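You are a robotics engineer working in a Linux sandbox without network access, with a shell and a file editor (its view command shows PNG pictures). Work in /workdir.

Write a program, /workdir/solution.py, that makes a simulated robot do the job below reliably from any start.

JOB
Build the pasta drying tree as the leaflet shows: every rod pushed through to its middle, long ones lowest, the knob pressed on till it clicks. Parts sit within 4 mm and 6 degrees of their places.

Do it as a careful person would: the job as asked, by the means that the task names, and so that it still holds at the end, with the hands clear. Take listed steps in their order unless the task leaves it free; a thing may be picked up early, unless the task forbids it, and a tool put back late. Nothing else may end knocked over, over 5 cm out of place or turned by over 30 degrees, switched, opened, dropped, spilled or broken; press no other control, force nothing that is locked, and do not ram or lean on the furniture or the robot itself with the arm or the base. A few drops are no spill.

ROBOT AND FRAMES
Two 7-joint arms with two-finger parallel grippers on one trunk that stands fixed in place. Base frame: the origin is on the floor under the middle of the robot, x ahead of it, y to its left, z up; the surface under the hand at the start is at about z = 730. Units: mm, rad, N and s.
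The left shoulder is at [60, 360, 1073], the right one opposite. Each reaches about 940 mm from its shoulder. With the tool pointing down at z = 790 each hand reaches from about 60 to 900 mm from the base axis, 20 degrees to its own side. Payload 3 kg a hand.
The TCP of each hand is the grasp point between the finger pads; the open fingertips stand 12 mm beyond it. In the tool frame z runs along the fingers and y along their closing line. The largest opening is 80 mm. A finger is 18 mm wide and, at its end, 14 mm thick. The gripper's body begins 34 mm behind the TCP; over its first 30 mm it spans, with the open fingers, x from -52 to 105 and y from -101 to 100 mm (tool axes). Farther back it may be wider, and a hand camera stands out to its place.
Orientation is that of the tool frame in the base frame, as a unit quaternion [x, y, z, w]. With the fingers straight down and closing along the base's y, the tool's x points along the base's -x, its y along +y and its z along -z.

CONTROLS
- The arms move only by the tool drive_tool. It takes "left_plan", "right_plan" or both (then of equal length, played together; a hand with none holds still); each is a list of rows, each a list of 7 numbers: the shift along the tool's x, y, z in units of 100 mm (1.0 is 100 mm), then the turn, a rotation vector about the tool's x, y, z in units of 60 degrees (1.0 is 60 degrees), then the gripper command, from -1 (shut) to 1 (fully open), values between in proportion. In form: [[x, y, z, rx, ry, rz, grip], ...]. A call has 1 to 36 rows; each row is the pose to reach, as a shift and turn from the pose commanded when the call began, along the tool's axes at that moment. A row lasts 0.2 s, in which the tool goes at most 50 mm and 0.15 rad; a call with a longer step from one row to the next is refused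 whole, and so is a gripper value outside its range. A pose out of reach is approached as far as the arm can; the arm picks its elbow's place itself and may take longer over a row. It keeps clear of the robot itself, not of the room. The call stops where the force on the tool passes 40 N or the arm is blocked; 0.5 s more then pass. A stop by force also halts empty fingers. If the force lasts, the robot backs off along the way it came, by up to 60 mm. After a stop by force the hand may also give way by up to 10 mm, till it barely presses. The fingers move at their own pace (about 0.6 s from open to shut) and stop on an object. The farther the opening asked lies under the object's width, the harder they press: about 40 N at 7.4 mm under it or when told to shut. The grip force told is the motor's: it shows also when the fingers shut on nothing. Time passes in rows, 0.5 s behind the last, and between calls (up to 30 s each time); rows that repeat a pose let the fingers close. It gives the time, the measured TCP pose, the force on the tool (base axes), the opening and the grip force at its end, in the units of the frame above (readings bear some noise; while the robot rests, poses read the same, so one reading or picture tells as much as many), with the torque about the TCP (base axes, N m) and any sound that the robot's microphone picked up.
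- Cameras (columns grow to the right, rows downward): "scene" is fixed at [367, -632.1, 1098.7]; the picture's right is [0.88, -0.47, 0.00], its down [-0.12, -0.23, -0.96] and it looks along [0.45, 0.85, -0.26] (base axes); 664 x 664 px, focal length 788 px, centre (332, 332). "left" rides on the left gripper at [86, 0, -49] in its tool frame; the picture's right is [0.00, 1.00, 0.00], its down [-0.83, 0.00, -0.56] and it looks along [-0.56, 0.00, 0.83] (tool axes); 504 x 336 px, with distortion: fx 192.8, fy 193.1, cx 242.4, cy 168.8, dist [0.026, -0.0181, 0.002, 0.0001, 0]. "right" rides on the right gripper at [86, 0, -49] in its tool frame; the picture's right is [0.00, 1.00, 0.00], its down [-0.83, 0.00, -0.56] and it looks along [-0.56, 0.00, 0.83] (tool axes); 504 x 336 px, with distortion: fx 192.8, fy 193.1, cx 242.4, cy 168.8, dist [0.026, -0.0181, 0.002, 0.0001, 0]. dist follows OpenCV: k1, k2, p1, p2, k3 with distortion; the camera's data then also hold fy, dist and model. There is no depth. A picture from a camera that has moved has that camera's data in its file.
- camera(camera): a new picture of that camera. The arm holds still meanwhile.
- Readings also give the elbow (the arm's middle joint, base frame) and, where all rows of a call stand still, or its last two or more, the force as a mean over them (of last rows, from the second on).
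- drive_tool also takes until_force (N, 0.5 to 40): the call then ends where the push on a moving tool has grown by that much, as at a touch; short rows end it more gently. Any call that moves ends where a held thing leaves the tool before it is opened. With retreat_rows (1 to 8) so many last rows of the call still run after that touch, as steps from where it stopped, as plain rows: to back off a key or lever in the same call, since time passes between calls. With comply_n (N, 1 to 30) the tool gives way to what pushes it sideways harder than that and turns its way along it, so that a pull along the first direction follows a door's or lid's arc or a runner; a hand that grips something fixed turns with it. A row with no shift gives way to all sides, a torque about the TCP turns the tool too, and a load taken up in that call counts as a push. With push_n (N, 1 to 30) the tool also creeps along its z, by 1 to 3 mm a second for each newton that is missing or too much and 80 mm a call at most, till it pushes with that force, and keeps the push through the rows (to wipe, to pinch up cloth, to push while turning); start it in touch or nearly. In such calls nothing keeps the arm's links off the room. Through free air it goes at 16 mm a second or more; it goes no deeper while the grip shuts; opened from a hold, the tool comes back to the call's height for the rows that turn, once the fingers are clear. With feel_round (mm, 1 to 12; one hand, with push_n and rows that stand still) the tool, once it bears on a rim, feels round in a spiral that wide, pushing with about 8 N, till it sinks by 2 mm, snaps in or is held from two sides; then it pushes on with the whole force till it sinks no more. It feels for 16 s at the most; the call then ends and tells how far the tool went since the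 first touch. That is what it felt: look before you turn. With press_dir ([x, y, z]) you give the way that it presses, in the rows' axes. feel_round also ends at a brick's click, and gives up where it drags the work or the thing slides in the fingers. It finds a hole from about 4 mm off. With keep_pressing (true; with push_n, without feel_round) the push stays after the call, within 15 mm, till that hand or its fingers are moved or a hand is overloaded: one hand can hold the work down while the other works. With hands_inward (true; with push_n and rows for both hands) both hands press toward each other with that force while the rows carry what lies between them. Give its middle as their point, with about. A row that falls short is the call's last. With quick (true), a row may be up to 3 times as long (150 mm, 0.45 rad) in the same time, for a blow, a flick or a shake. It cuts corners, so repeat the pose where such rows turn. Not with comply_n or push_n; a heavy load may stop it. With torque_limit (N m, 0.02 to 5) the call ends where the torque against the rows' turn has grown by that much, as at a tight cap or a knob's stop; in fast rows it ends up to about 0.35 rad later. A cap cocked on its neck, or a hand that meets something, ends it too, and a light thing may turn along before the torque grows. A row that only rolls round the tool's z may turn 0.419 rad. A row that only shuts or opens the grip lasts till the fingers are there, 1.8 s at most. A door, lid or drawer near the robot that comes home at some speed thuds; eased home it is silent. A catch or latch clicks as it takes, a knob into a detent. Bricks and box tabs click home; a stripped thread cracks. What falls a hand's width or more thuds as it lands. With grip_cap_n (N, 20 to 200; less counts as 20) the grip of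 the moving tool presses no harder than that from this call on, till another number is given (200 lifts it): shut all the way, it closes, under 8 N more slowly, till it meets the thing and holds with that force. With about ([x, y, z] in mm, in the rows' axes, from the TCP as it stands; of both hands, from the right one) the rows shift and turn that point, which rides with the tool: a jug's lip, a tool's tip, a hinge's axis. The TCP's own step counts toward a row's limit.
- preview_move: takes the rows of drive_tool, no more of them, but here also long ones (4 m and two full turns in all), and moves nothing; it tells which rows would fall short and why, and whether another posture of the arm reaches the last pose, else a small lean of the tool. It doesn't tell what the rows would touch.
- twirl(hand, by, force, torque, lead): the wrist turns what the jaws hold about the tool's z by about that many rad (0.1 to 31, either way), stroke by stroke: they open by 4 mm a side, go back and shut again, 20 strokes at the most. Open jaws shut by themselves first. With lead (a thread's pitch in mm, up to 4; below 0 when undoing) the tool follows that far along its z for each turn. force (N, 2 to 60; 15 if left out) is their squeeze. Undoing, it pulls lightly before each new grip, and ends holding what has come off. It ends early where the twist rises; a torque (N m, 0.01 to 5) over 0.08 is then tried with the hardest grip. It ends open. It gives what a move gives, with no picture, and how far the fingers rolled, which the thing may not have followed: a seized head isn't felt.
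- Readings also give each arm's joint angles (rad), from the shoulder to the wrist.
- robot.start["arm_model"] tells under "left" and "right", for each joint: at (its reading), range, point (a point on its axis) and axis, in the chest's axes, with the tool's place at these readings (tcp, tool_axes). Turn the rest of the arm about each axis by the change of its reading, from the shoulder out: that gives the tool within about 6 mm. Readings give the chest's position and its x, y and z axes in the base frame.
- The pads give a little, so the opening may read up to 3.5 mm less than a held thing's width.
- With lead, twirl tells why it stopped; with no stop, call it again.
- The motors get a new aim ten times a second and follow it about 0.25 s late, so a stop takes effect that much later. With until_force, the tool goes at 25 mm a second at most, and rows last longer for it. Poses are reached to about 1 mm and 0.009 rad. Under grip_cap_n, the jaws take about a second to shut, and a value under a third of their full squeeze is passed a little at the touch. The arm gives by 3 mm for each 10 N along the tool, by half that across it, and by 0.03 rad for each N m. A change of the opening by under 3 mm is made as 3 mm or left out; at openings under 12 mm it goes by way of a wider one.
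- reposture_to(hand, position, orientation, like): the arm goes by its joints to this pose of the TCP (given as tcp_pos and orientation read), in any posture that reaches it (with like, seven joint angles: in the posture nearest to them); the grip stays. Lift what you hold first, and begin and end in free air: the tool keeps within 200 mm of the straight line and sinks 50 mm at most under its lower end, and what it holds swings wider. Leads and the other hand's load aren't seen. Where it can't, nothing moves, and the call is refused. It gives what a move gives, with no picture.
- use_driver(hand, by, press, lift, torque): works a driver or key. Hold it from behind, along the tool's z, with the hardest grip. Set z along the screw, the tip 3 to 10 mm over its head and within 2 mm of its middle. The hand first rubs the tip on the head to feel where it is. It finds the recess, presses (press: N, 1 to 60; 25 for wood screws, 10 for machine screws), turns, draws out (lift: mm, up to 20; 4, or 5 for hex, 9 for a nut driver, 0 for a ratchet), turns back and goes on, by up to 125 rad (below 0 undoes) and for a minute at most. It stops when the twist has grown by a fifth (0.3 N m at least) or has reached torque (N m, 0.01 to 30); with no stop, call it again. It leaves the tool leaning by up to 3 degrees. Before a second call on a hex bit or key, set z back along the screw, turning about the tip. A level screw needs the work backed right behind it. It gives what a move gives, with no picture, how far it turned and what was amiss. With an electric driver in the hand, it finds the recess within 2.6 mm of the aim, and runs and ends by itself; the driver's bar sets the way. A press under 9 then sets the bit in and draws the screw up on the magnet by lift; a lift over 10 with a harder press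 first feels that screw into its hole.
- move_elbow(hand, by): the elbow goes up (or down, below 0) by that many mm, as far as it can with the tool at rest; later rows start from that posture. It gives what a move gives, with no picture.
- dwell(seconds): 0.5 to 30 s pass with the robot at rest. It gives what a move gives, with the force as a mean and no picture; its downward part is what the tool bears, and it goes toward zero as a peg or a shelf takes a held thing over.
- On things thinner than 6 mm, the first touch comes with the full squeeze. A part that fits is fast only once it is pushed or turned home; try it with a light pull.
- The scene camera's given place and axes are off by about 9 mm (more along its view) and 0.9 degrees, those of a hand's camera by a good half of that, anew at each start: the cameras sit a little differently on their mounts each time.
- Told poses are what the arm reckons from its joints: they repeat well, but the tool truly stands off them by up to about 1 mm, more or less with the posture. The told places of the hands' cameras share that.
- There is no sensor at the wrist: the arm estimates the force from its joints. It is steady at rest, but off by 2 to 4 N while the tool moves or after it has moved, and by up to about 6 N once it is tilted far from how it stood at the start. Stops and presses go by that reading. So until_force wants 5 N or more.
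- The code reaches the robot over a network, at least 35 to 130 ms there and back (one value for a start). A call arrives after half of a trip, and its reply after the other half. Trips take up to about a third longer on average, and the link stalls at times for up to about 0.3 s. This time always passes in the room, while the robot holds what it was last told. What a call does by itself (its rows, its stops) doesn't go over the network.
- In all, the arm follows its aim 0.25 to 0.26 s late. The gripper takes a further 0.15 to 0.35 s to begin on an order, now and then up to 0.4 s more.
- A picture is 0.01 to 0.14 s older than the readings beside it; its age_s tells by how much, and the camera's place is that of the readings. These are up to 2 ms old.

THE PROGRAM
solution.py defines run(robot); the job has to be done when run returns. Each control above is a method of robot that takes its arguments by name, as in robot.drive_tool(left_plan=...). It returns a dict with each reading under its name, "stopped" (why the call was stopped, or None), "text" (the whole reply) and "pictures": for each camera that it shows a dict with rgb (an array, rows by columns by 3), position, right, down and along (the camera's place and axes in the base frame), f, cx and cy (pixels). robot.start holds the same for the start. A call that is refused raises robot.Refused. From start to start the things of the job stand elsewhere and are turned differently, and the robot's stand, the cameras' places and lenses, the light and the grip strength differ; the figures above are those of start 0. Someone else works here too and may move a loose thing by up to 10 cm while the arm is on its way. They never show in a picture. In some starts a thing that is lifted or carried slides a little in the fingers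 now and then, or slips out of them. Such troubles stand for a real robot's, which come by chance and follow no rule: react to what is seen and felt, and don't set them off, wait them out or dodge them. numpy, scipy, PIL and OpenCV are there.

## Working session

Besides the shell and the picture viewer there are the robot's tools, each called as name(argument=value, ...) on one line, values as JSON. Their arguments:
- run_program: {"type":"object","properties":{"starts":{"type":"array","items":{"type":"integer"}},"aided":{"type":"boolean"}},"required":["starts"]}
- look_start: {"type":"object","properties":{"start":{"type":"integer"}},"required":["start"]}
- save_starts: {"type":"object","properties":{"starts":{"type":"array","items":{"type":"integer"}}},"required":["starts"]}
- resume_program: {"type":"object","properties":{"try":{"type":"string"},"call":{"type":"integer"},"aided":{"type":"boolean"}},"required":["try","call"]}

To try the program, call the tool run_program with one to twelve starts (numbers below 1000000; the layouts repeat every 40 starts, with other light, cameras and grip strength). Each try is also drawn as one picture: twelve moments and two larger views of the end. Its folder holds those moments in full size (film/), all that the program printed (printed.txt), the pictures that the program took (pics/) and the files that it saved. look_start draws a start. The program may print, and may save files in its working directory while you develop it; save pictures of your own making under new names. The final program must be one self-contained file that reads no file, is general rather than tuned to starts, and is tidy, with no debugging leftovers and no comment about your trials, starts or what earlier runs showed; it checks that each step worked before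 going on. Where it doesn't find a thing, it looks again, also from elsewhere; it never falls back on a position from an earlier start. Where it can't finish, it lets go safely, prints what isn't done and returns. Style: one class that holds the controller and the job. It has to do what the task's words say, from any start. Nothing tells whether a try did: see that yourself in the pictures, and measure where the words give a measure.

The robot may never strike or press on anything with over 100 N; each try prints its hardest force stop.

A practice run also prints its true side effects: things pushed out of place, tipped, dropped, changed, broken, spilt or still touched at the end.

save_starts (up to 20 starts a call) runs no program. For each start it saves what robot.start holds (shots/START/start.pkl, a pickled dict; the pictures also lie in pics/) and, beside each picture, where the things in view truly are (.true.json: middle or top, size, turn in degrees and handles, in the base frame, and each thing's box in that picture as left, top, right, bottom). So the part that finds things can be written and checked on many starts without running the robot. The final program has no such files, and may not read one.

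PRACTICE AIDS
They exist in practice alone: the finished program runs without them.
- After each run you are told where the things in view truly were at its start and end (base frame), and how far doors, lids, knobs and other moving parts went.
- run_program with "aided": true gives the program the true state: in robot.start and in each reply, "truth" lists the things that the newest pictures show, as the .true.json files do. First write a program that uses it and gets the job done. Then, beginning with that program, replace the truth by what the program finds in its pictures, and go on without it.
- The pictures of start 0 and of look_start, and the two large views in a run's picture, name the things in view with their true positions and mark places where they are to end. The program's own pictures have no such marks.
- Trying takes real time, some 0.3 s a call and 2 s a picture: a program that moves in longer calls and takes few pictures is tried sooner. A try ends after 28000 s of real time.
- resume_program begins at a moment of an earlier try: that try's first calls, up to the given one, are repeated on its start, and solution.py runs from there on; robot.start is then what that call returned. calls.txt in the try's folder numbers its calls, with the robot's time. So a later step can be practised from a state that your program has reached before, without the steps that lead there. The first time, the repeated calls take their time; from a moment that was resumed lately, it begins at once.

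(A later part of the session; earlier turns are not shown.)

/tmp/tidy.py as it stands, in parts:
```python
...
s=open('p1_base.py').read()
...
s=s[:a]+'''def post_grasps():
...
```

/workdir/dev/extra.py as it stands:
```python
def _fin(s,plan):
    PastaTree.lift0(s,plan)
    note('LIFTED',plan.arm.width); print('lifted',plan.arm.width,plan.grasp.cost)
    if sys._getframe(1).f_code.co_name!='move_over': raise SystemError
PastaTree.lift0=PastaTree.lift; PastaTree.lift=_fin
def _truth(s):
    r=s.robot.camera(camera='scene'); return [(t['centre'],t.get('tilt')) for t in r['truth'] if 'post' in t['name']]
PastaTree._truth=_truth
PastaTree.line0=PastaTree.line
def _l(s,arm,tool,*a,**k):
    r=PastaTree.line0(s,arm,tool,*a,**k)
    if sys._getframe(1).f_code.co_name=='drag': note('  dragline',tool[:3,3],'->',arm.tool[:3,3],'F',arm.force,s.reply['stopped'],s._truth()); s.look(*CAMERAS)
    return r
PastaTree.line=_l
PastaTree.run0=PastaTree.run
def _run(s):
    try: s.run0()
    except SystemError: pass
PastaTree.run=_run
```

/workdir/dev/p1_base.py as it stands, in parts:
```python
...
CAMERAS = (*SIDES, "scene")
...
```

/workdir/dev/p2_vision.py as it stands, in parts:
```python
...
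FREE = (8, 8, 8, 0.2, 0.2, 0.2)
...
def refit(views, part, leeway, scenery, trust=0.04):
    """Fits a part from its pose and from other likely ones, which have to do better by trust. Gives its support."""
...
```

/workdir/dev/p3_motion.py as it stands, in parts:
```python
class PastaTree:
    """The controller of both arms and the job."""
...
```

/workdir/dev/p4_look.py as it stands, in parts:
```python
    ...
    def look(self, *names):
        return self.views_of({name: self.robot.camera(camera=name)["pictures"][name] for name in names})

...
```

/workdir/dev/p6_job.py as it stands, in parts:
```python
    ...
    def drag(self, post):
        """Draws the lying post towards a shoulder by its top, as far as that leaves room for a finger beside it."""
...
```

run_program(starts=[600,480,720], aided=true)

```text
start 600: the program ran to its end; ended at 113 s after 59 calls; force stops 0; side effects: pt post is still touched; picture: runs/056_start600/film.png
truly, at the start (base frame, mm): marble foot middle [757.0, 196.0, 757.0], turned -87.0 degrees; drying tree post middle [933.0, 276.0, 746.0], turned 157.0 degrees; long drying rod middle [772.0, -78.0, 759.0], turned 3.0 degrees; long drying rod middle [766.0, 42.0, 759.0], turned 3.0 degrees; medium drying rod middle [777.0, -158.0, 759.0], turned 3.0 degrees; medium drying rod middle [770.0, -38.0, 759.0], turned 3.0 degrees; short drying rod middle [768.0, 2.0, 759.0], turned 3.0 degrees; short drying rod middle [775.0, -118.0, 759.0], turned 3.0 degrees; top knob middle [692.0, 377.0, 757.0], turned 6.0 degrees; black work board middle [758.0, 186.0, 746.0], turned -87.0 degrees
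truly, at the end (base frame, mm): marble foot middle [757.0, 196.0, 757.0], turned -87.0 degrees; drying tree post middle [746.0, 485.0, 812.0], turned -99.0 degrees; long drying rod middle [772.0, -78.0, 759.0], turned 3.0 degrees; long drying rod middle [766.0, 42.0, 759.0], turned 3.0 degrees; medium drying rod middle [777.0, -158.0, 759.0], turned 3.0 degrees; medium drying rod middle [770.0, -38.0, 759.0], turned 3.0 degrees; short drying rod middle [768.0, 2.0, 759.0], turned 3.0 degrees; short drying rod middle [775.0, -118.0, 759.0], turned 3.0 degrees; top knob middle [692.0, 377.0, 757.0], turned 6.0 degrees; black work board middle [758.0, 186.0, 746.0], turned -87.0 degrees
lifted 33.2 15.14685322744035
lifted 32.1 0.9067438271604938

start 480: the program ran to its end; ended at 107 s after 57 calls; force stops 0; side effects: pt knob on the floor; pt post is still touched; picture: runs/056_start480/film.png
truly, at the start (base frame, mm): marble foot middle [757.0, 196.0, 757.0], turned -87.0 degrees; drying tree post middle [933.0, 276.0, 746.0], turned 157.0 degrees; long drying rod middle [772.0, -78.0, 759.0], turned 3.0 degrees; long drying rod middle [766.0, 42.0, 759.0], turned 3.0 degrees; medium drying rod middle [777.0, -158.0, 759.0], turned 3.0 degrees; medium drying rod middle [770.0, -38.0, 759.0], turned 3.0 degrees; short drying rod middle [768.0, 2.0, 759.0], turned 3.0 degrees; short drying rod middle [775.0, -118.0, 759.0], turned 3.0 degrees; top knob middle [692.0, 377.0, 757.0], turned 6.0 degrees
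truly, at the end (base frame, mm): marble foot middle [725.0, 206.0, 757.0], turned -68.0 degrees; drying tree post middle [718.0, 485.0, 812.0], turned -83.0 degrees; long drying rod middle [772.0, -78.0, 759.0], turned 3.0 degrees; long drying rod middle [766.0, 42.0, 759.0], turned 3.0 degrees; medium drying rod middle [777.0, -158.0, 759.0], turned 3.0 degrees; medium drying rod middle [770.0, -38.0, 759.0], turned 3.0 degrees; short drying rod middle [768.0, 2.0, 759.0], turned 3.0 degrees; short drying rod middle [775.0, -118.0, 759.0], turned 3.0 degrees; black work board middle [758.0, 186.0, 746.0], turned -87.0 degrees
lifted 33.8 15.14685322744035
lifted 32.0 0.9067438271604938

start 720: the program ran to its end; ended at 165 s after 87 calls; force stops 0; side effects: pt post is still touched; picture: runs/056_start720/film.png
truly, at the start (base frame, mm): marble foot middle [757.0, 196.0, 757.0], turned -87.0 degrees; drying tree post middle [933.0, 276.0, 746.0], turned 157.0 degrees; long drying rod middle [772.0, -78.0, 759.0], turned 3.0 degrees; long drying rod middle [766.0, 42.0, 759.0], turned 3.0 degrees; medium drying rod middle [777.0, -158.0, 759.0], turned 3.0 degrees; medium drying rod middle [770.0, -38.0, 759.0], turned 3.0 degrees; short drying rod middle [768.0, 2.0, 759.0], turned 3.0 degrees; short drying rod middle [775.0, -118.0, 759.0], turned 3.0 degrees; top knob middle [692.0, 377.0, 757.0], turned 6.0 degrees; black work board middle [758.0, 186.0, 746.0], turned -87.0 degrees
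truly, at the end (base frame, mm): marble foot middle [757.0, 196.0, 757.0], turned -87.0 degrees; drying tree post middle [717.0, 488.0, 812.0], turned 83.0 degrees; long drying rod middle [772.0, -78.0, 759.0], turned 3.0 degrees; long drying rod middle [766.0, 42.0, 759.0], turned 3.0 degrees; medium drying rod middle [777.0, -158.0, 759.0], turned 3.0 degrees; medium drying rod middle [770.0, -38.0, 759.0], turned 3.0 degrees; short drying rod middle [768.0, 2.0, 759.0], turned 3.0 degrees; short drying rod middle [775.0, -118.0, 759.0], turned 3.0 degrees; top knob middle [692.0, 377.0, 757.0], turned 6.0 degrees; black work board middle [758.0, 186.0, 746.0], turned -87.0 degrees
lifted 32.2 13.973519894107017
Setback: the post part is not where it was put; looking again.
lifted 32.0 0.9067438271604938
```

```bash
cd /workdir && for s in 600 480 720; do echo == $s; cat runs/056_start$s/log.txt | cut -c1-220; done
```

```text
== 600
  28.2 SURVEY 25s [('foot', 758, 197, 772), ('leaflet', 995, 86, 730), ('post', 934, 277, 747), ('green', 767, 42, 759), ('green', 774, -79, 759), ('yellow', 779, -159, 759), ('yellow', 772, -39, 759), ('red', 776, -119,
  28.2 plan knob left at26 tilt-0 cam-1 lean-0 op49 c3.5 1s at [695.2 371.6 761.1]
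  28.2 DO the post into the foot
  28.2 plan post NONE 4s
  28.2 plan post left at40 tilt-0 cam+1 lean-30 op44 c26.7 3s at [933.9 335.9 761. ]
  65.6  refit#8 post  s=0.38 n=563 moved [-1.7  0.3  1.4] [-0.3  0.  -0.1]
  69.3  refit#9 post  s=0.38 n=508 moved [-0.4  0.5  0.6] [ 0.   0.  -0.2]
  75.1  took w 34.9 err [-0.6 -1.8  4.9]
  76.7  refit#10 post held s=0.36 n=366 moved [ 0.4  3.1 -2.1] [19.  -0.4 -0.7]
  76.7 LIFTED 33.2
  76.7 LAY DOWN
  76.7  route 0s [[934, 376, 809], [934, 376, 869], [859, 424, 980], [646, 480, 825]]
  94.0  drive left False stopped in row 7 (left hand): the force on the tool changed by as much as was asked; the c [] F [ 0.6 -1.5 -0.7] left 5.8 w 31.6 []
  97.3  refit#11 post  s=0.48 n=503 moved [-0.3 -2.3  0.6] [-0.2 -0.5  0.5]
  97.3 plan post left at106 tilt-0 cam+1 lean-1 op50 c1.2 0s at [752.6 485.5 765.8]
 101.8  refit#12 post  s=0.48 n=534 moved [-0.2  0.1  0.3] [0.  0.  0.1]
 105.5  refit#13 post  s=0.51 n=519 moved [0.  0.1 0.1] [ 0.1 -0.   0. ]
 110.6  took w 32.1 err [ 0.5 -0.4  0.3]
 112.2  refit#14 post held s=0.58 n=368 moved [-0.9 -0.2  0.1] [ 0.   0.2 -0.3]
 112.2 LIFTED 32.1
 112.2 maxrss 245
== 480
  27.6 SURVEY 24s [('foot', 758, 197, 772), ('leaflet', 994, 85, 730), ('post', 935, 276, 747), ('green', 767, 41, 759), ('green', 773, -79, 759), ('yellow', 778, -159, 759), ('yellow', 771, -39, 760), ('red', 775, -119,
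  27.6 plan knob left at26 tilt-0 cam-1 lean-0 op49 c3.5 1s at [695.6 371.9 761. ]
  27.6 DO the post into the foot
  27.6 plan post NONE 4s
  27.6 plan post left at40 tilt-0 cam+1 lean-30 op44 c27.3 3s at [934.5 335.2 761.2]
  67.7  refit#8 post  s=0.38 n=521 moved [-1.8  0.1  0.9] [-0.6 -0.2 -0.2]
  71.4  refit#9 post  s=0.37 n=474 moved [-0.4  0.2  1.5] [-0.1  0.1 -0.2]
  77.1  took w 35.2 err [-1.7 -2.2  4.3]
  78.7  refit#10 post held s=0.32 n=345 moved [ 0.5 -5.5 -1.5] [ 2.3 -0.3 -0.6]
  78.7 LIFTED 33.8
  78.7 LAY DOWN
  78.7  route 0s [[940, 376, 803], [935, 361, 880], [817, 490, 825]]
  89.5  drive left False stopped in row 7 (left hand): the force on the tool changed by as much as was asked; the c ['heard: thud'] F [-0.3 -0.4  1.1] left 5.5 w 31.7 []
  92.7  refit#11 post  s=0.49 n=440 moved [-1.7 -1.6 -0.1] [ 0.6  0.1 -1. ]
  92.7 plan post left at106 tilt-0 cam+1 lean1 op50 c1.2 0s at [711.3 485.3 765. ]
  96.8  refit#12 post  s=0.49 n=482 moved [0.1 0.1 0.1] [-0.  -0.  -0.2]
 100.3  refit#13 post  s=0.46 n=468 moved [-0.2  0.  -0.1] [-0.1 -0.  -0.3]
 105.3  took w 32.0 err [-0.3  0.2  0.8]
 107.0  refit#14 post held s=0.55 n=308 moved [-0.3  0.  -0.5] [ 0.1 -0.3  0.4]
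 107.0 LIFTED 32.0
 107.0 maxrss 247
== 720
  30.2 SURVEY 25s [('foot', 756, 196, 772), ('leaflet', 992, 84, 730), ('post', 933, 276, 746), ('green', 765, 41, 759), ('green', 771, -79, 760), ('yellow', 769, -39, 760), ('yellow', 775, -159, 760), ('red', 773, -119,
  30.2 plan knob left at26 tilt-0 cam-1 lean-0 op49 c3.8 1s at [694.5 372.  760.6]
  30.2 DO the post into the foot
  30.2 plan post NONE 4s
  30.2 plan post left at62 tilt-0 cam+1 lean-30 op44 c26.3 3s at [933.6 312.5 760.8]
  71.4  refit#8 post  s=0.41 n=417 moved [-0.9  0.1 -0.3] [ 0.1 -0.1 -0.1]
  74.8  refit#9 post  s=0.41 n=358 moved [-0.   0.  -0.2] [ 0.   0.  -0.3]
  80.4  took w 33.6 err [ 0.7 -0.1  7.1]
  82.0  refit#10 post held s=0.40 n=285 moved [-1.  -9.9  0.3] [ 0.3  0.  -0.6]
  82.0 LIFTED 32.2
  82.0 LAY DOWN
  82.0  route 0s [[941, 374, 796], [935, 483, 872], [816, 489, 825]]
  90.7  drive left False stopped in row 4 (left hand): the held thing left the tool; the commanded pose is now the  [] F [-0.2  1.2  0.3] left 30.8 w 5.8 []
  93.9  refit#11 post  s=0.21 n=564 moved [ 2.1 -1.9  2.5] [ 0.   0.2 27.2]
  93.9 SETBACK the post part is not where it was put ['do', 'fetch', 'move_over']
 138.4  refit#18 post  s=0.19 n=865 moved [-0.7 -2.7  0.9] [-2.2 -0.9 12. ]
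 138.4 SURVEY 13s [('foot', 756, 196, 772), ('leaflet', 992, 85, 730), ('post', 716, 488, 758), ('green', 765, 41, 759), ('green', 771, -80, 759), ('yellow', 769, -40, 759), ('yellow', 776, -160, 760), ('red', 773, -120,
 138.4 plan knob left at26 tilt-0 cam-1 lean-0 op49 c3.8 1s at [694.4 372.  760.4]
 138.4 DO the post into the foot
 138.4 plan post left at106 tilt-0 cam+1 lean-1 op50 c1.2 0s at [709.5 487.8 765.2]
 154.3  refit#19 post  s=0.54 n=526 moved [0.1 0.1 0.1] [-0.  -0.1  0.1]
 157.8  refit#20 post  s=0.51 n=458 moved [-0.2  0.3 -0. ] [ 0.   0.  -0.1]
 162.8  took w 32.0 err [-0.1  0.4  0.8]
 164.5  refit#21 post held s=0.50 n=324 moved [-0.8  0.1 -0.2] [ 0.1 -0.  -0.5]
 164.5 LIFTED 32.0
 164.5 maxrss 245
```

View /workdir/runs/056_start480/film.png

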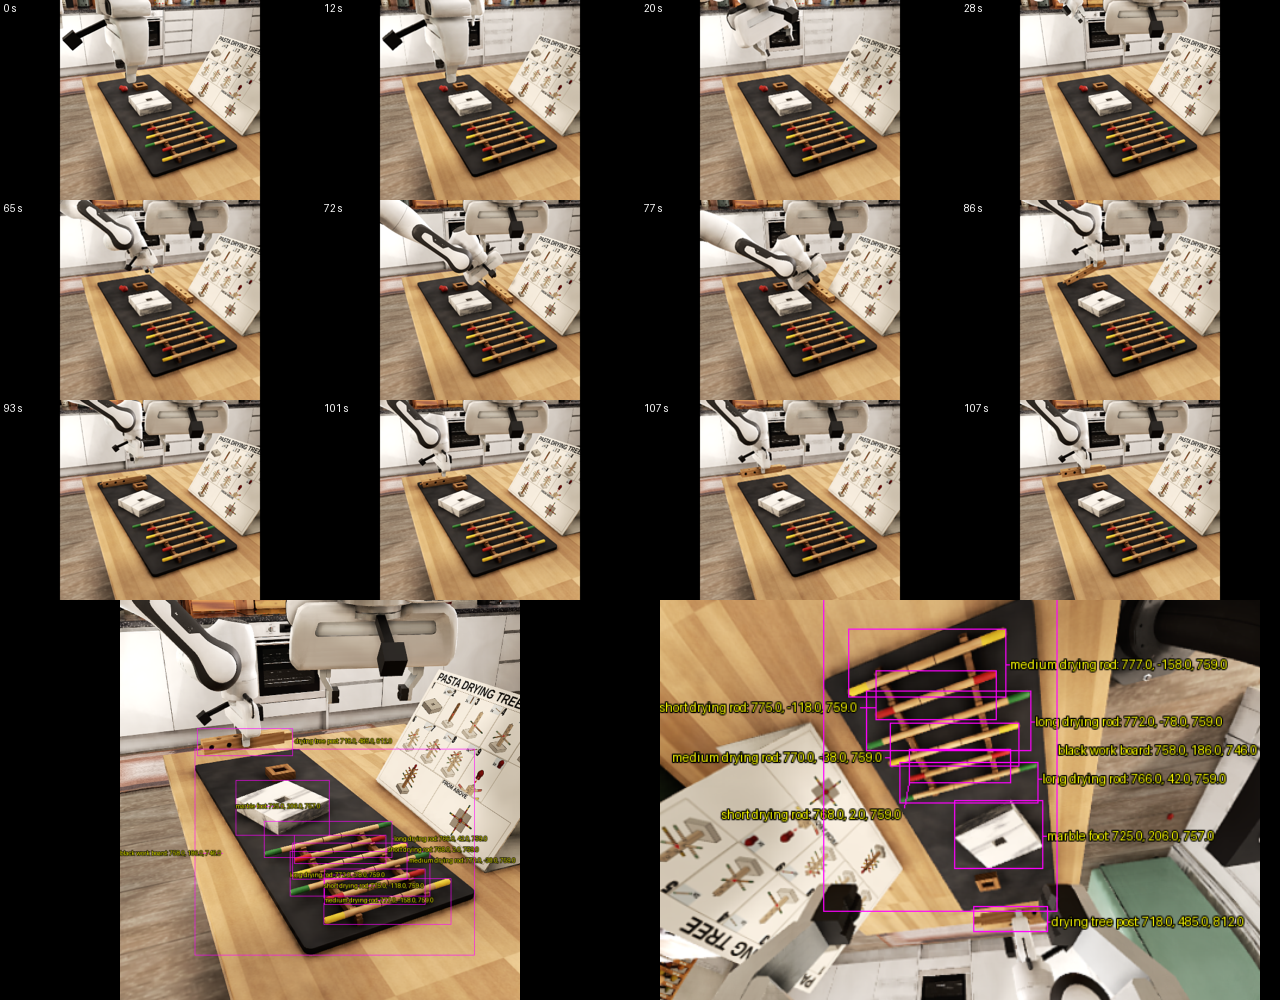

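```bash
cd /workdir/dev && cat >> extra.py <<'EOF'
PastaTree.mo0=PastaTree.move_over
def _mo(s,part):
    if not getattr(s,'_dragged',0):
        s._dragged=1; s.drag(part); refit(s.look(*CAMERAS), part, FREE, s.parts)
    else: s.mo0(part)
PastaTree.move_over=_mo
EOF
cat p3_motion.py; cat p4_look.py
```

```text
class PastaTree:
    """The controller of both arms and the job."""

    def __init__(self, robot):
        self.robot = robot
        self.random = np.random.default_rng(0)
        self.arms = {}
        for side in SIDES:
            model = robot.start["arm_model"][side]
            ends = np.array(model["range"]) * JOINT_SIGN[side][:, None]
            self.arms[side] = SimpleNamespace(
                side=side, shoulder=np.add(model["point"][0], robot.start["chest position"]),
                low=ends.min(1) + 0.04, high=ends.max(1) - 0.04, opening=80.0, held=None, origin=None, cost=0.0)
        self.clicked = False
        self.knob_moves = 0
        self.shoved = np.zeros(2)
        self.take_readings(robot.start)
        for arm in self.arms.values():
            arm.aim = arm.tool
        self.cameras = {name: SimpleNamespace(pose=T, told=T, gain=1.0) for name, T in
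                        (("left", MOUNT), ("right", MOUNT), ("scene", told_pose(robot.start["pictures"]["scene"])))}
        self.parts = []
        self.keep_out = []
        self.near_edge = 0.0
        self.fixtures = [block(np.eye(4), (700, 0, TABLE_Z - 200), (1500, 1500, 200))]

    # ------------------------------------------------------------ driving the arms

    def take_readings(self, reply):
        self.reply = reply
        self.clicked |= bool(re.search(r"heard:.*(snap|click)", reply["text"]))
        for side, arm in self.arms.items():
            arm.tool = pose(reply[side + "_tcp_pos"], Rotation.from_quat(reply[side + "_orientation"]).as_matrix())
            arm.q = np.array(reply[side + "_joint angles"]) * JOINT_SIGN[side]
            arm.width = reply[side + "_gripper_width"]
            arm.force = np.array(reply[side + "_wrist_force"])

    def drive(self, arm, tools, **options):
        """Plays these tool poses as rows. Tells whether the arm got through them."""
        for first in range(0, len(tools), 36):
            rows = [[*(step_of(inv(arm.aim) @ tool) / np.repeat((100, 60 * DEG), 3)).tolist(), arm.opening / 40 - 1]
                    for tool in tools[first:first + 36]]
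            try:
                self.take_readings(self.robot.drive_tool(**{arm.side + "_plan": rows}, **options))
            except self.robot.Refused:
                return False
            if self.reply["stopped"] or "out of reach" in self.reply["text"]:
                arm.aim = arm.tool
                return False
            arm.aim = tools[first:first + 36][-1]
        return True

    @staticmethod
    def straight(start, end, stride=30.0):
        distance, angle = apart(start, end)
        count = int(np.ceil(max(distance / stride, angle / (stride * 0.004), 1e-6)))
        return [between(start, end, (k + 1) / count) for k in range(count)]

    def line(self, arm, tool, stride=30.0, **options):
        return self.drive(arm, self.straight(arm.aim, tool, stride), **options)

    def set_jaws(self, arm, opening, **options):
        arm.opening = float(np.clip(opening, 0, 80))
        self.drive(arm, [arm.aim] * 2, **options)

    # ------------------------------------------------------------ keeping clear

    def other(self, arm):
        return self.arms[SIDES[arm.side == "left"]]

    def obstacles(self, arm, without=()):
        """Everything that this arm has to keep clear of, as blocks; without names parts or the other arm."""
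        blocks, other = self.fixtures + self.keep_out, self.other(arm)
        if not among(other, without):
            blocks = blocks + arm_blocks(other, other.q)
        for part in self.parts:
            if part is not arm.held and not among(part, without):
                blocks = blocks + part_blocks(part.kind, self.place_of(part))
        return blocks

    def place_of(self, part):
        """A part's pose in the base frame; that of a held part is kept in the tool's frame."""
        return part.pose if part.hand is None else part.hand.aim @ part.pose

    @staticmethod
    def hand_shape(arm):
        shape = hand_balls(max(arm.opening, arm.width))
        return shape if arm.held is None else np.r_[shape, moved_balls(arm.held.pose, part_balls(arm.held.kind))]

    @staticmethod
    def room(arm, q, shape, blocks):
        """The clearance of the whole arm at these postures; the links get an extra allowance."""
        links = link_poses(arm.shoulder, q)
        return np.minimum(clearance(moved_balls(links[..., 7, :, :], shape), blocks),
                          clearance(arm_balls(links), blocks) - 5)

    def good_postures(self, arm, tool, blocks, near=None):
        """Clear postures for a tool pose with their costs, the best first."""
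        q = postures(arm, tool)
        gap = clearance(arm_balls(link_poses(arm.shoulder, q)), blocks)
        cost = strain(arm, q) + (np.maximum(45 - gap, 0) / 30) ** 2
        if near is not None:
            cost = cost + 0.04 * ((q - near) ** 2).sum(1)
        order = [k for k in np.argsort(cost) if gap[k] > 12]
        return q[order], cost[order]

    def posture_for(self, arm, tools, blocks, near=None):
        """The best posture at the first of these poses from which the arm can follow the others."""
        candidates, costs = self.good_postures(arm, tools[0], blocks, near)
        steps = [T for a, b in zip(tools, tools[1:]) for T in self.straight(a, b, 40)]
        best, tried = (None, np.inf), []
        for q, cost in zip(candidates, costs):
            if cost >= best[1] or len(tried) == 4:
                break
            if any(abs(q - other).max() < 0.4 for other in tried):
                continue
            tried.append(q)
            path = follow(arm, q, [tools[0]] + steps)
            if path is not None:
                gap = clearance(arm_balls(link_poses(arm.shoulder, path)), blocks).min()
                cost += strain(arm, path).max() - strain(arm, q) + tightness(gap - 8, 20)
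                best = min(best, (q, cost), key=lambda pair: pair[1])
        return best

    def route(self, arm, goal):
        """Clear joint waypoints from here to the goal, or None; a load stays low and over the board if it can."""
        shape, blocks = self.hand_shape(arm), self.obstacles(arm)
        ends = np.array([arm.q, goal])
        end_tools = link_poses(arm.shoulder, ends)[:, 7]
        end_room = self.room(arm, ends, shape, blocks)
        nodes = list(ends)
        for q, tool in zip(ends, end_tools):
            for shift in (60 * Z, 140 * Z, 240 * Z, 120 * Z - 90 * X, -90 * tool[:3, 2], 80 * Z - 120 * tool[:3, 2]):
                path = follow(arm, q, self.straight(tool, shifted(tool, shift), 60))
                nodes += [] if path is None else [path[-1]]
        pairs = np.array(nodes)[self.random.integers(len(nodes), size=(2, 200))]
        mixed = pairs[0] + (pairs[1] - pairs[0]) * self.random.random((200, 1))
        mixed += self.random.normal(size=mixed.shape) * self.random.uniform(0.05, 0.45, (200, 1))
        direct = np.linspace(arm.q, goal, 160)
        shifts = self.random.normal(0, 0.22, (160, 3, 1))
        aside = np.linalg.pinv(jacobian(link_poses(arm.shoulder, direct)))[..., :3] @ shifts
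        nodes = np.r_[nodes, np.clip(np.r_[mixed, direct + aside[..., 0]], arm.low + 0.1, arm.high - 0.1)]
        load = np.r_[0 * Z if arm.held is None else middle_of(arm.held.kind, arm.held.pose), 1]
        end_loads = end_tools[:, :3] @ load

        def is_clear(q, margin, over_table):
            tools = link_poses(arm.shoulder, q)[:, 7]
            away = np.linalg.norm(tools[:, None, :3, 3] - end_tools[:, :3, 3], axis=-1)
            clear = self.room(arm, q, shape, blocks) > np.minimum(margin, (end_room - 1.5 + 0.15 * away).min(1))
            if over_table:
                x, _, z = (tools[:, :3] @ load).T
                clear &= (x > min(end_loads[:, 0].min() - 25, self.near_edge)) & (z < end_loads[:, 2].max() + 130)
            return clear

        for margin, care in [(25, 0), (15, 0)] if arm.held is None else [(25, 1), (22, 0.1), (15, 0)]:
            usable = nodes[is_clear(nodes, margin, care) | (np.arange(len(nodes)) < 2)]
            loads = link_poses(arm.shoulder, usable)[:, 7, :3] @ load
            risk = (np.maximum(loads[:, 2] - BOARD_Z, 80) / 150) ** 2
            risk += (np.maximum(self.near_edge + 60 - loads[:, 0], 0) / 60) ** 2
            length = np.linalg.norm((usable[:, None] - usable) * (2, 2, 1.5, 1.5, 1, 1, 0.6), axis=-1) + 0.2
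            length += care * cdist(loads, loads) * (risk[:, None] + risk) / 400

            @functools.cache
            def is_open(a, b):
                count = int(np.linalg.norm(usable[a] - usable[b]) / 0.03) + 3
                leg = np.linspace(usable[a], usable[b], count)
                return is_clear(leg[::5], margin, care).all() and is_clear(leg, margin, care).all()

            path = open_path(length, is_open, 80)
            if path is None and (short_legs := open_path(length ** 3, is_open, 200)):
                along = np.isin(np.arange(len(usable)), short_legs)
                path = open_path(length * np.outer(along, along), is_open, 200) or short_legs
            if path:
                return usable[path[1:]]
        return None

    def travel(self, arm, goal, make_way=True):
        """Takes the arm through free air to a posture."""
        waypoints = self.route(arm, goal)
        if waypoints is None and make_way and self.other(arm).held is None:
            self.park(self.other(arm), make_way=False)
            waypoints = self.route(arm, goal)
        if waypoints is None:
            raise Setback(f"there is no clear way for the {arm.side} arm")
        self.pass_through(arm, waypoints)

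    def pass_through(self, arm, waypoints):
        for start, end in zip([arm.q, *waypoints], waypoints):
            count = int(abs((end - start) * (1, 1, 1, 1, 0.8, 1, 0.5)).max() / 0.9) + 1
            for q in np.linspace(start, end, count + 1)[1:]:
                tool = link_poses(arm.shoulder, q)[7]
                try:
                    self.take_readings(self.robot.reposture_to(
                        hand=arm.side, position=tool[:3, 3].tolist(), like=(q * JOINT_SIGN[arm.side]).tolist(),
                        orientation=Rotation.from_matrix(tool[:3, :3]).as_quat().tolist()))
                    arm.aim = arm.tool if self.reply["stopped"] else tool
                except self.robot.Refused:
                    count = int(abs(q - arm.q).max() / 0.04) + 1
                    self.drive(arm, list(link_poses(arm.shoulder, np.linspace(arm.q, q, count + 1)[1:])[:, 7]))
                if apart(arm.aim, tool)[0] > 5 or self.reply["stopped"]:
                    raise Setback(f"the {arm.side} arm stopped on its way: {self.reply['stopped']}")

    def park(self, arm, make_way=True):
        """Takes a hand up and aside; with a load it stays over the table."""
        side = np.sign(arm.shoulder[1])
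        place = frame((430, 500 * side, 1110) if arm.held is None else (self.near_edge + 60, 300 * side, 1120), -Z, -X)
        if apart(arm.aim, place)[0] > 10:
            q, _ = self.posture_for(arm, [place], self.obstacles(arm, [self.other(arm)]), arm.q)
            if q is None:
                raise Setback(f"the {arm.side} arm can't get out of the way")
            self.travel(arm, q, make_way)

    def sweep(self, arm, q, tools):
        """The postures along straight lines from q through these poses, or None if the arm can't follow."""
        ends = [link_poses(arm.shoulder, q)[7], *tools]
        return follow(arm, q, [T for a, b in zip(ends, ends[1:]) for T in self.straight(a, b, 40)])

    def approach(self, arm, plan):
        """Travels to where a plan begins, after the other arm has left the room that the plan needs."""
        other, path = self.other(arm), self.sweep(arm, plan.q, plan.tools)
        if self.room(arm, path, self.hand_shape(arm), arm_blocks(other, other.q)).min() < 20:
            self.park(other)
        self.travel(arm, plan.q)

    def withdraw(self, arm):
        """Draws an open hand back from whatever is near, along its fingers if that way is clear."""
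        shape, blocks, back = self.hand_shape(arm), self.obstacles(arm), -arm.aim[:3, 2]

        def merit(tool):
            path = follow(arm, arm.q, np.linspace(arm.aim, tool, 9)[1:])
            return -np.inf if path is None else np.minimum(self.room(arm, path, shape, blocks), 2).sum()

        ends = [shifted(arm.aim, HOVER * unit(way)) for way in (back, back + Z, Z, Z - X, -X)]
        self.line(arm, max(ends, key=merit), 15)

    def viewpoint(self, arm, sights, wishes, slopes, distance, reserved, unlike):
        """The posture in which a hand's camera looks from as near to one of the wished directions as it can.

        sights pairs points with the blocks that must not hide them; the camera aims at the first.
        The hand keeps out of the reserved blocks and prefers to stand unlike the given tool poses.
        """
        shape, blocks, target = self.hand_shape(arm), [*self.obstacles(arm), *reserved], sights[0][0]
        options, bearings = [], np.arange(0, 360, 15) * DEG
        for bearing, slope, far in itertools.product(bearings, np.multiply(slopes, DEG), (1, 1.25, 1.6)):
            along = np.array((np.cos(slope) * np.cos(bearing), np.cos(slope) * np.sin(bearing), -np.sin(slope)))
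            cost = (min(angle_between(along, wish) for wish in wishes) / 0.45) ** 2 + 2 * (far - 1)
            options.append((cost, frame(target - along * distance * far, along, np.cross(Z, along))))
        best = (None, np.inf)
        for cost, camera in sorted(options, key=lambda option: option[0]):
            if cost > min(best[1], 16):
                break
            lines = [(np.linspace(camera[:3, 3], point, 25)[:-4], screens) for point, screens in sights]
            if any(clearance(np.c_[line, np.full(len(line), 8.0)], screens) < 0 for line, screens in lines):
                continue
            for roll in np.arange(8) * 45 * DEG:
                tool = camera @ turn(Z, roll) @ turn(X, -5 * DEG) @ inv(self.cameras[arm.side].pose)
                total = cost + sum(4 * np.exp(-(apart(tool, other)[1] / 0.9) ** 2) for other in unlike)
                if total < best[1] and clearance(moved_balls(tool, shape), blocks) > 28:
                    q, extra = self.good_postures(arm, tool, blocks, arm.q)
                    if len(q) and total + extra[0] < best[1]:
                        best = (q[0], total + extra[0])
        return best[0]

    def take_viewpoint(self, arm, sights, wishes, slopes, distance, reserved=(), unlike=()):
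        """Takes the best viewpoint to which there is a clear way. Tells whether there was one."""
        for _ in range(4):
            q = self.viewpoint(arm, sights, wishes, slopes, distance, reserved, unlike)
            if q is None:
                break
            if (waypoints := self.route(arm, q)) is not None:
                self.pass_through(arm, waypoints)
                return True
            unlike = [*unlike, link_poses(arm.shoulder, q)[7]]
        return False

    # ------------------------------------------------------------ looking

    def views_of(self, pictures):
        stands = {"scene": SimpleNamespace(pose=np.eye(4), told=np.eye(4))}
        for side, arm in self.arms.items():
            tool = told_pose(pictures[side]) @ inv(MOUNT) if side in pictures else arm.tool
            stands[side] = SimpleNamespace(pose=tool, told=tool)
        views = []
        for name, picture in pictures.items():
            screens = []
            for side, arm in self.arms.items():
                screens += finger_blocks(stands[side].pose, arm.width)
                if side != name:
                    palm, _, *rest = arm_blocks(arm, arm.q)
                    screens += [palm] + [(T, half, 0.75 * radius) for T, half, radius in rest]
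            views.append(make_view(picture, [stands[name], self.cameras[name]], stands, screens))
        return views

    def look(self, *names):
        return self.views_of({name: self.robot.camera(camera=name)["pictures"][name] for name in names})

    def from_hands(self, views):
        return [view for view in views if view.chain[-1] is not self.cameras["scene"]]

    def is_seen(self, views, part, level):
        """Whether the views bear a part's pose out; an arm may cover the scene camera."""
        return any(support(some, part, self.parts)[0] > level for some in (views, self.from_hands(views)))

    def overview(self, middle, scatter):
        """Pictures of the whole board from high up, taken from places that are scattered by so much."""
        self.keep_out = [block(pose((middle[0], middle[1], TABLE_Z)), (150, 0, 132), (330, 520, 132))]
        views = []
        try:
            for arm in self.arms.values():
                side, been = np.sign(arm.shoulder[1]), [arm.aim]
                for place, wish in (((20, 120), (0.2, 0.4)), ((60, 150), (0, 0)), ((20, 170), (0.25, -0.6))):
                    target = middle[:2] + np.multiply(place, (1, side)) + self.random.uniform(-scatter, scatter, 2)
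                    sights = [(np.r_[target, BOARD_Z + 15], arm_blocks(self.other(arm), self.other(arm).q))]
                    wishes = [(wish[0], wish[1] * side, -1)]
                    if self.take_viewpoint(arm, sights, wishes, range(35, 86, 10), 340, unlike=been):
                        been.append(arm.aim)
                        views += self.look(arm.side)
        finally:
            self.keep_out = []
        return views + self.look("scene")

    def calibrate(self, views, parts, reaches):
        """Finds where the cameras really sit, together with the places of these resting parts."""
        free = [(part, FLAT if part.kind in ("foot", "board") else FREE) for part in parts]
        free += [(camera, MOUNTED) for camera in self.cameras.values()]
        if reaches[0] < 5:
            free += [(view.chain[0], STAND) for view in views if view.chain[0] is not view.stands["scene"]]
        fit(views, parts, free, self.parts or parts, reaches)

    def aim_scene_camera(self, views, parts):
        """The scene camera may be far off what is told: fits it to these parts from several aims and keeps the best."""
        scene, results = self.cameras["scene"], []
        views = [view for view in views if view.chain[-1] is scene][-1:]
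        aims = itertools.product(np.linspace(-0.044, 0.044, 5), repeat=2)
        for scene.pose in [scene.pose, *(scene.told @ nudge((0, 0, 0, *aim, 0)) for aim in aims)]:
            fit(views, parts, [(scene, MOUNTED)], parts, (10, 6, 4, 3, 2))
            results.append((sum(support(views, part, parts)[0] for part in parts), scene.pose))
        scene.pose = best_of(results)

    def find_ground(self, views):
        """The board, the foot and the leaflet as the views show them; the first time the cameras are set by them."""
        board, foot = find_board(views), find_foot(views)
        if board is None or foot is None:
            return []
        if self.parts:
            standing = [part for part in self.parts if part.kind in KIT]
            fit(views, [board, foot], [(board, FLAT), (foot, FLAT)], [foot, *standing], (10, 8, 6, 4, 3, 2, 1.5))
            foot.pose = nearest([foot.pose @ turn(Z, k * np.pi / 2) for k in range(4)], self.find("foot").pose)
        else:
            self.calibrate(self.from_hands(views), [foot, board], (16, 12, 10, 8, 6, 4, 3, 2))
            self.aim_scene_camera(views, [foot, board])
            neutral = apply(foot.pose, np.r_[ring(20) * 35, ring(20) * 55, ring(40) * 125 - FOOT_HEIGHT * Z])
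            for camera in self.cameras.values():
                balance_white([view for view in views if view.chain[-1] is camera], neutral)
            self.calibrate(views, [foot, board], (2, 1.5))
        leaflet = find_leaflet(views) or next((part for part in self.parts if part.kind == "leaflet"), None)
        return [board, foot] + ([leaflet] if leaflet else [])

    def turn_socket(self, views):
        """The foot looks the same from all sides; its socket, or the post in it, tells which way it lies."""
        foot, results = self.find("foot"), []
        for foot.pose in (foot.pose, foot.pose @ turn(Z, np.pi / 2)):
            results.append((support(views, foot, self.parts)[0] + (self.part_in(STEPS[0])[0] is not None), foot.pose))
        foot.pose = best_of(results)

    def survey(self, attempt):
        """Looks the table over and finds every part anew; while one is missing, it looks again from elsewhere."""
        first = not self.parts
        if first:
            views = self.views_of(self.robot.start["pictures"])
            rough = find_foot(views) or find_board(views)
            middle = rough.pose[:3, 3] if rough else np.array((750.0, 0, 0))
        else:
            views, middle = [], self.find("board").pose[:3, 3]
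            for arm in sorted(self.arms.values(), key=lambda arm: arm.held is not None):
                self.park(arm)
        for scatter in (min(20 * attempt, 60), 100, 180):
            views = views[-7:] + self.overview(middle, scatter)
            found = self.find_ground(views)
            if not found:
                continue
            self.near_edge = found[0].pose[0, 3] - BOARD_HALF[0]
            known, seated = [part for part in self.parts if part.kind in KIT], self.seated()
            for part in seated:
                part.pose = found[1].pose @ inv(self.find("foot").pose) @ part.pose
            kept = [part for part in known if part.hand
                    or refit(views, part, SEATED if among(part, seated) else FREE, found + known) > FOUND[part.kind]]
            for kind, count in KIT.items():
                for part in kept:
                    if part.kind == kind and not any(other.kind == kind and same_place(part, other) for other in found):
                        found.append(part)
                missing = count - sum(part.kind == kind for part in found)
                if missing:
                    found += find_parts(views, kind, found)[:missing]
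            self.parts = found
            self.turn_socket(views)
            if first:
                sharp = [part for part in found if part.kind not in ("leaflet", "knob")]
                self.aim_scene_camera(views, sharp)
                self.calibrate(views, sharp, (2, 1.5))
            if sum(part.kind in KIT for part in found) == len(STEPS):
                return
        if not self.parts:
            raise Setback("the board and the foot are not to be seen")

    def watch(self, step, arm, anew=False):
        """Sets the free hand's camera to see from the side how the held part meets its place; anew, from elsewhere."""
        other, base = self.other(arm), self.find(step.base)
        now, place = self.place_of(arm.held), base.pose @ step.place
        way = place[:3, 3] - now[:3, 3]
        target = place[:3, 3] + (-(POST_HALF + 10) * unit(way) if step.kind in ROD_LENGTH else 10 * Z)
        across = unit(np.cross(Z, way) if step.kind in ROD_LENGTH else arm.aim[:3, 1] * (1, 1, 0))
        across *= np.sign(across @ (target - other.shoulder))
        end = shifted(arm.aim, way)
        path = self.sweep(arm, arm.q, [end, end @ pose(-HOVER * Z)])
        reserved = part_blocks(step.kind, shifted(now, way))
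        reserved += [] if path is None else [shape for q in path for shape in arm_blocks(arm, q)]
        leaflet = blocks_of(part for part in self.parts if part.kind == "leaflet")
        palm, _, *links = arm_blocks(arm, arm.q)
        sights = [(target, [palm, *links, *leaflet])]
        if step.kind in ROD_LENGTH and path is not None:
            outward = np.sign(place[:3, 2] @ (place - arm.aim)[:3, 3]) * place[:3, 2]
            sights.append((place[:3, 3] + 50 * outward, arm_blocks(arm, self.sweep(arm, arm.q, [end])[-1])))
        slopes = (0, 8, 16) if step.kind == "knob" else range(22, 73, 10)
        wishes = [across]
        if anew:
            last = unit((target - apply(other.aim, MOUNT[:3, 3])) * (1, 1, 0))
            wishes = [apply(turn(Z, side * (0.7 if step.kind in ROD_LENGTH else 1.4)), last) for side in (1, -1)]
        wishes = wishes - np.tan(slopes[0] * DEG) * Z
        if not any(self.take_viewpoint(other, sights[:count], wishes, slopes, distance, reserved)
                   for count, distance in ((2, 160), (1, 160), (1, 290))) and not anew:
            raise Setback(f"the {other.side} camera can't get a view")

    def settle(self, views, axis, shifts):
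        """Finds the foot and the post roughly after a push along the axis, which may have leaned or shifted them."""
        bases = foot, post = self.find("foot"), self.find("post")
        scenery = [part for part in self.parts if part.hand or among(part, bases)]
        stood, origin, results = (foot.pose, post.pose), pose(post.pose[:3, 3]), []
        for shift, lean in itertools.product(shifts, (0, -1, 1, -2, 2)):
            leaning = origin @ turn(np.cross(Z, axis), lean * DEG) @ inv(origin) @ stood[1]
            foot.pose, post.pose = shifted(stood[0], shift * axis), shifted(leaning, shift * axis)
            score = sum(support(views, base, scenery, 2)[0] for base in bases)
            results.append((score + 0.03 * (lean == 0), (foot.pose, post.pose)))
        foot.pose, post.pose = best_of(results)

    def measure(self, step, part, search=False, earlier=()):
        """Looks with all cameras at a part and at what takes it. Gives the part's pose in the base frame."""
        views = [*self.look(*CAMERAS), *earlier]
        foot, base, before = self.find("foot"), self.find(step.base), part.pose
        bases = [foot] if base is foot else [foot, base]
        rods = [rod for rod in self.seated() if rod.kind in ROD_LENGTH and rod is not part]
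        riders = [(rod, inv(base.pose) @ rod.pose) for rod in rods]
        free = [(node, STANDING[node.kind]) for node in bases]
        free += [(stand, STAND) for view in [views[0], *earlier] for stand in view.stands.values()]
        stood = foot.pose
        for thorough, shifts, enough in ((search, [0], FOUND["post"]), (True, range(-48, 49, 4), STILL_THERE)):
            base.pose = pose(base.pose[:3, 3], nearest(foot.pose @ symmetries("post"), base.pose)[:3, :3])
            if step.kind in ROD_LENGTH:
                self.settle(views, (base.pose @ step.place)[:3, 2], shifts)
            if thorough:
                part.pose = before
                refit(views, part, FREE, self.parts)
            fit(views, [part, *bases], [loosened(part), *free], self.parts)
            for rod, place in riders:
                rod.pose = base.pose @ place
            doubtful = len(shifts) == 1 and apart(stood, foot.pose)[0] > 2  # A shoved foot means a leaning post.
            if not doubtful and self.is_seen(views, part, SEEN[part.kind]) and self.is_seen(views, base, enough):
                return end_of(chain_of(part, views[0]))
        raise Setback(f"the {step.base} or the part for it is not where it should be")
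```

run_program(starts=[480,720], aided=true)

```text
start 480: the program ran to its end; ended at 100 s after 55 calls; force stops 0; side effects: pt post is still touched; picture: runs/057_start480/film.png
truly, at the start (base frame, mm): marble foot middle [757.0, 196.0, 757.0], turned -87.0 degrees; drying tree post middle [933.0, 276.0, 746.0], turned 157.0 degrees; long drying rod middle [772.0, -78.0, 759.0], turned 3.0 degrees; long drying rod middle [766.0, 42.0, 759.0], turned 3.0 degrees; medium drying rod middle [777.0, -158.0, 759.0], turned 3.0 degrees; medium drying rod middle [770.0, -38.0, 759.0], turned 3.0 degrees; short drying rod middle [768.0, 2.0, 759.0], turned 3.0 degrees; short drying rod middle [775.0, -118.0, 759.0], turned 3.0 degrees; top knob middle [692.0, 377.0, 757.0], turned 6.0 degrees
truly, at the end (base frame, mm): marble foot middle [757.0, 196.0, 757.0], turned -87.0 degrees; drying tree post middle [938.0, 317.0, 798.0], turned -179.0 degrees; long drying rod middle [772.0, -78.0, 759.0], turned 3.0 degrees; long drying rod middle [766.0, 42.0, 759.0], turned 3.0 degrees; medium drying rod middle [777.0, -158.0, 759.0], turned 3.0 degrees; medium drying rod middle [770.0, -38.0, 759.0], turned 3.0 degrees; short drying rod middle [768.0, 2.0, 759.0], turned 3.0 degrees; short drying rod middle [775.0, -118.0, 759.0], turned 3.0 degrees; top knob middle [692.0, 377.0, 757.0], turned 6.0 degrees; black work board middle [758.0, 186.0, 746.0], turned -87.0 degrees; drying tree leaflet middle [1086.0, 82.0, 863.0], turned -92.0 degrees
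lifted 34.2 13.973519894107017

start 720: the program ran to its end; ended at 103 s after 57 calls; force stops 0; side effects: pt post is still touched; picture: runs/057_start720/film.png
truly, at the start (base frame, mm): marble foot middle [757.0, 196.0, 757.0], turned -87.0 degrees; drying tree post middle [933.0, 276.0, 746.0], turned 157.0 degrees; long drying rod middle [772.0, -78.0, 759.0], turned 3.0 degrees; long drying rod middle [766.0, 42.0, 759.0], turned 3.0 degrees; medium drying rod middle [777.0, -158.0, 759.0], turned 3.0 degrees; medium drying rod middle [770.0, -38.0, 759.0], turned 3.0 degrees; short drying rod middle [768.0, 2.0, 759.0], turned 3.0 degrees; short drying rod middle [775.0, -118.0, 759.0], turned 3.0 degrees; top knob middle [692.0, 377.0, 757.0], turned 6.0 degrees; black work board middle [758.0, 186.0, 746.0], turned -87.0 degrees
truly, at the end (base frame, mm): marble foot middle [757.0, 196.0, 757.0], turned -87.0 degrees; drying tree post middle [941.0, 323.0, 795.0], turned -178.0 degrees; long drying rod middle [772.0, -78.0, 759.0], turned 3.0 degrees; long drying rod middle [766.0, 42.0, 759.0], turned 3.0 degrees; medium drying rod middle [777.0, -158.0, 759.0], turned 3.0 degrees; medium drying rod middle [770.0, -38.0, 759.0], turned 3.0 degrees; short drying rod middle [768.0, 2.0, 759.0], turned 3.0 degrees; short drying rod middle [775.0, -118.0, 759.0], turned 3.0 degrees; top knob middle [692.0, 377.0, 757.0], turned 6.0 degrees; black work board middle [758.0, 186.0, 746.0], turned -87.0 degrees; drying tree leaflet middle [1086.0, 82.0, 863.0], turned -92.0 degrees
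lifted 32.2 10.561753747795414
```

```bash
cd /workdir && for s in 480 720; do echo == $s; tail -n +3 runs/057_start$s/log.txt | cut -c1-250; done
```

```text
== 480
  28.4 DO the post into the foot
  28.4 plan post NONE 4s
  64.7   dragline [924.3 345.1 779.1] -> [924.  345.7 778.9] F [2.  0.2 0.5] None [([933.0, 276.0, 746.0], 90)]
  69.3   dragline [923.3 395.1 779.1] -> [923.3 393.8 777.5] F [ 1.6 -0.9  4.5] None [([931.0, 318.0, 746.0], 90)]
  71.8   dragline [923.3 393.8 832.5] -> [923.5 395.2 830.1] F [ 0.8  0.9 -0.5] None [([931.0, 319.0, 746.0], 90)]
  71.8  refit#11 post  s=0.43 n=546 moved [ 1.7 -0.3  8.1] [-0.   0.5 -1. ]
  71.8 plan post left at62 tilt-0 cam+1 lean-29 op44 c28.5 3s at [932.4 355.1 761.4]
  88.0  refit#12 post  s=0.39 n=517 moved [-0.8  0.3 -0.6] [ 0.1 -0.1  0.2]
  91.6  refit#13 post  s=0.38 n=456 moved [-0.4 -0.2  0.5] [-0.1 -0.  -0.1]
  97.4  took w 35.6 err [-0.7  0.5  3.8]
  99.0  refit#14 post held s=0.33 n=298 moved [ 0.  -8.7  0.1] [-0.  -0.3 -0.4]
  99.0 LIFTED 34.2
  99.0 maxrss 257
== 720
  30.2 DO the post into the foot
  30.2 plan post NONE 4s
  67.8   dragline [922.6 344.6 779. ] -> [922.4 344.6 779.1] F [ 0.4 -0.4  0.9] None [([933.0, 276.0, 746.0], 90)]
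  74.3   dragline [919.6 424.6 779. ] -> [920.4 425.  776.2] F [-1.6 -2.8  4.6] None [([932.0, 323.0, 746.0], 90)]
  76.7   dragline [920.4 425.  831.2] -> [919.4 424.8 827.3] F [ 0.4  0.  -0.8] None [([931.0, 323.0, 746.0], 90)]
  76.7  refit#11 post  s=0.44 n=395 moved [-0.3  0.1 32.6] [  0.4  -0.2 179.2]
  76.7 plan post left at84 tilt-0 cam+1 lean-29 op44 c22.0 3s at [932.7 338.  759.6]
  92.3  refit#12 post  s=0.43 n=460 moved [-0.7  0.1 -0.1] [ 0.1 -0.1  0.4]
  95.8  refit#13 post  s=0.42 n=390 moved [-0.3 -0.2 -0.1] [ 0.1  0.  -0.1]
 101.1  took w 33.1 err [ 0.6 -0.   8.5]
 102.7  refit#14 post held s=0.42 n=314 moved [-1.  -9.5  0.1] [ 0.2 -0.  -0.9]
 102.7 LIFTED 32.2
 102.7 maxrss 245
```

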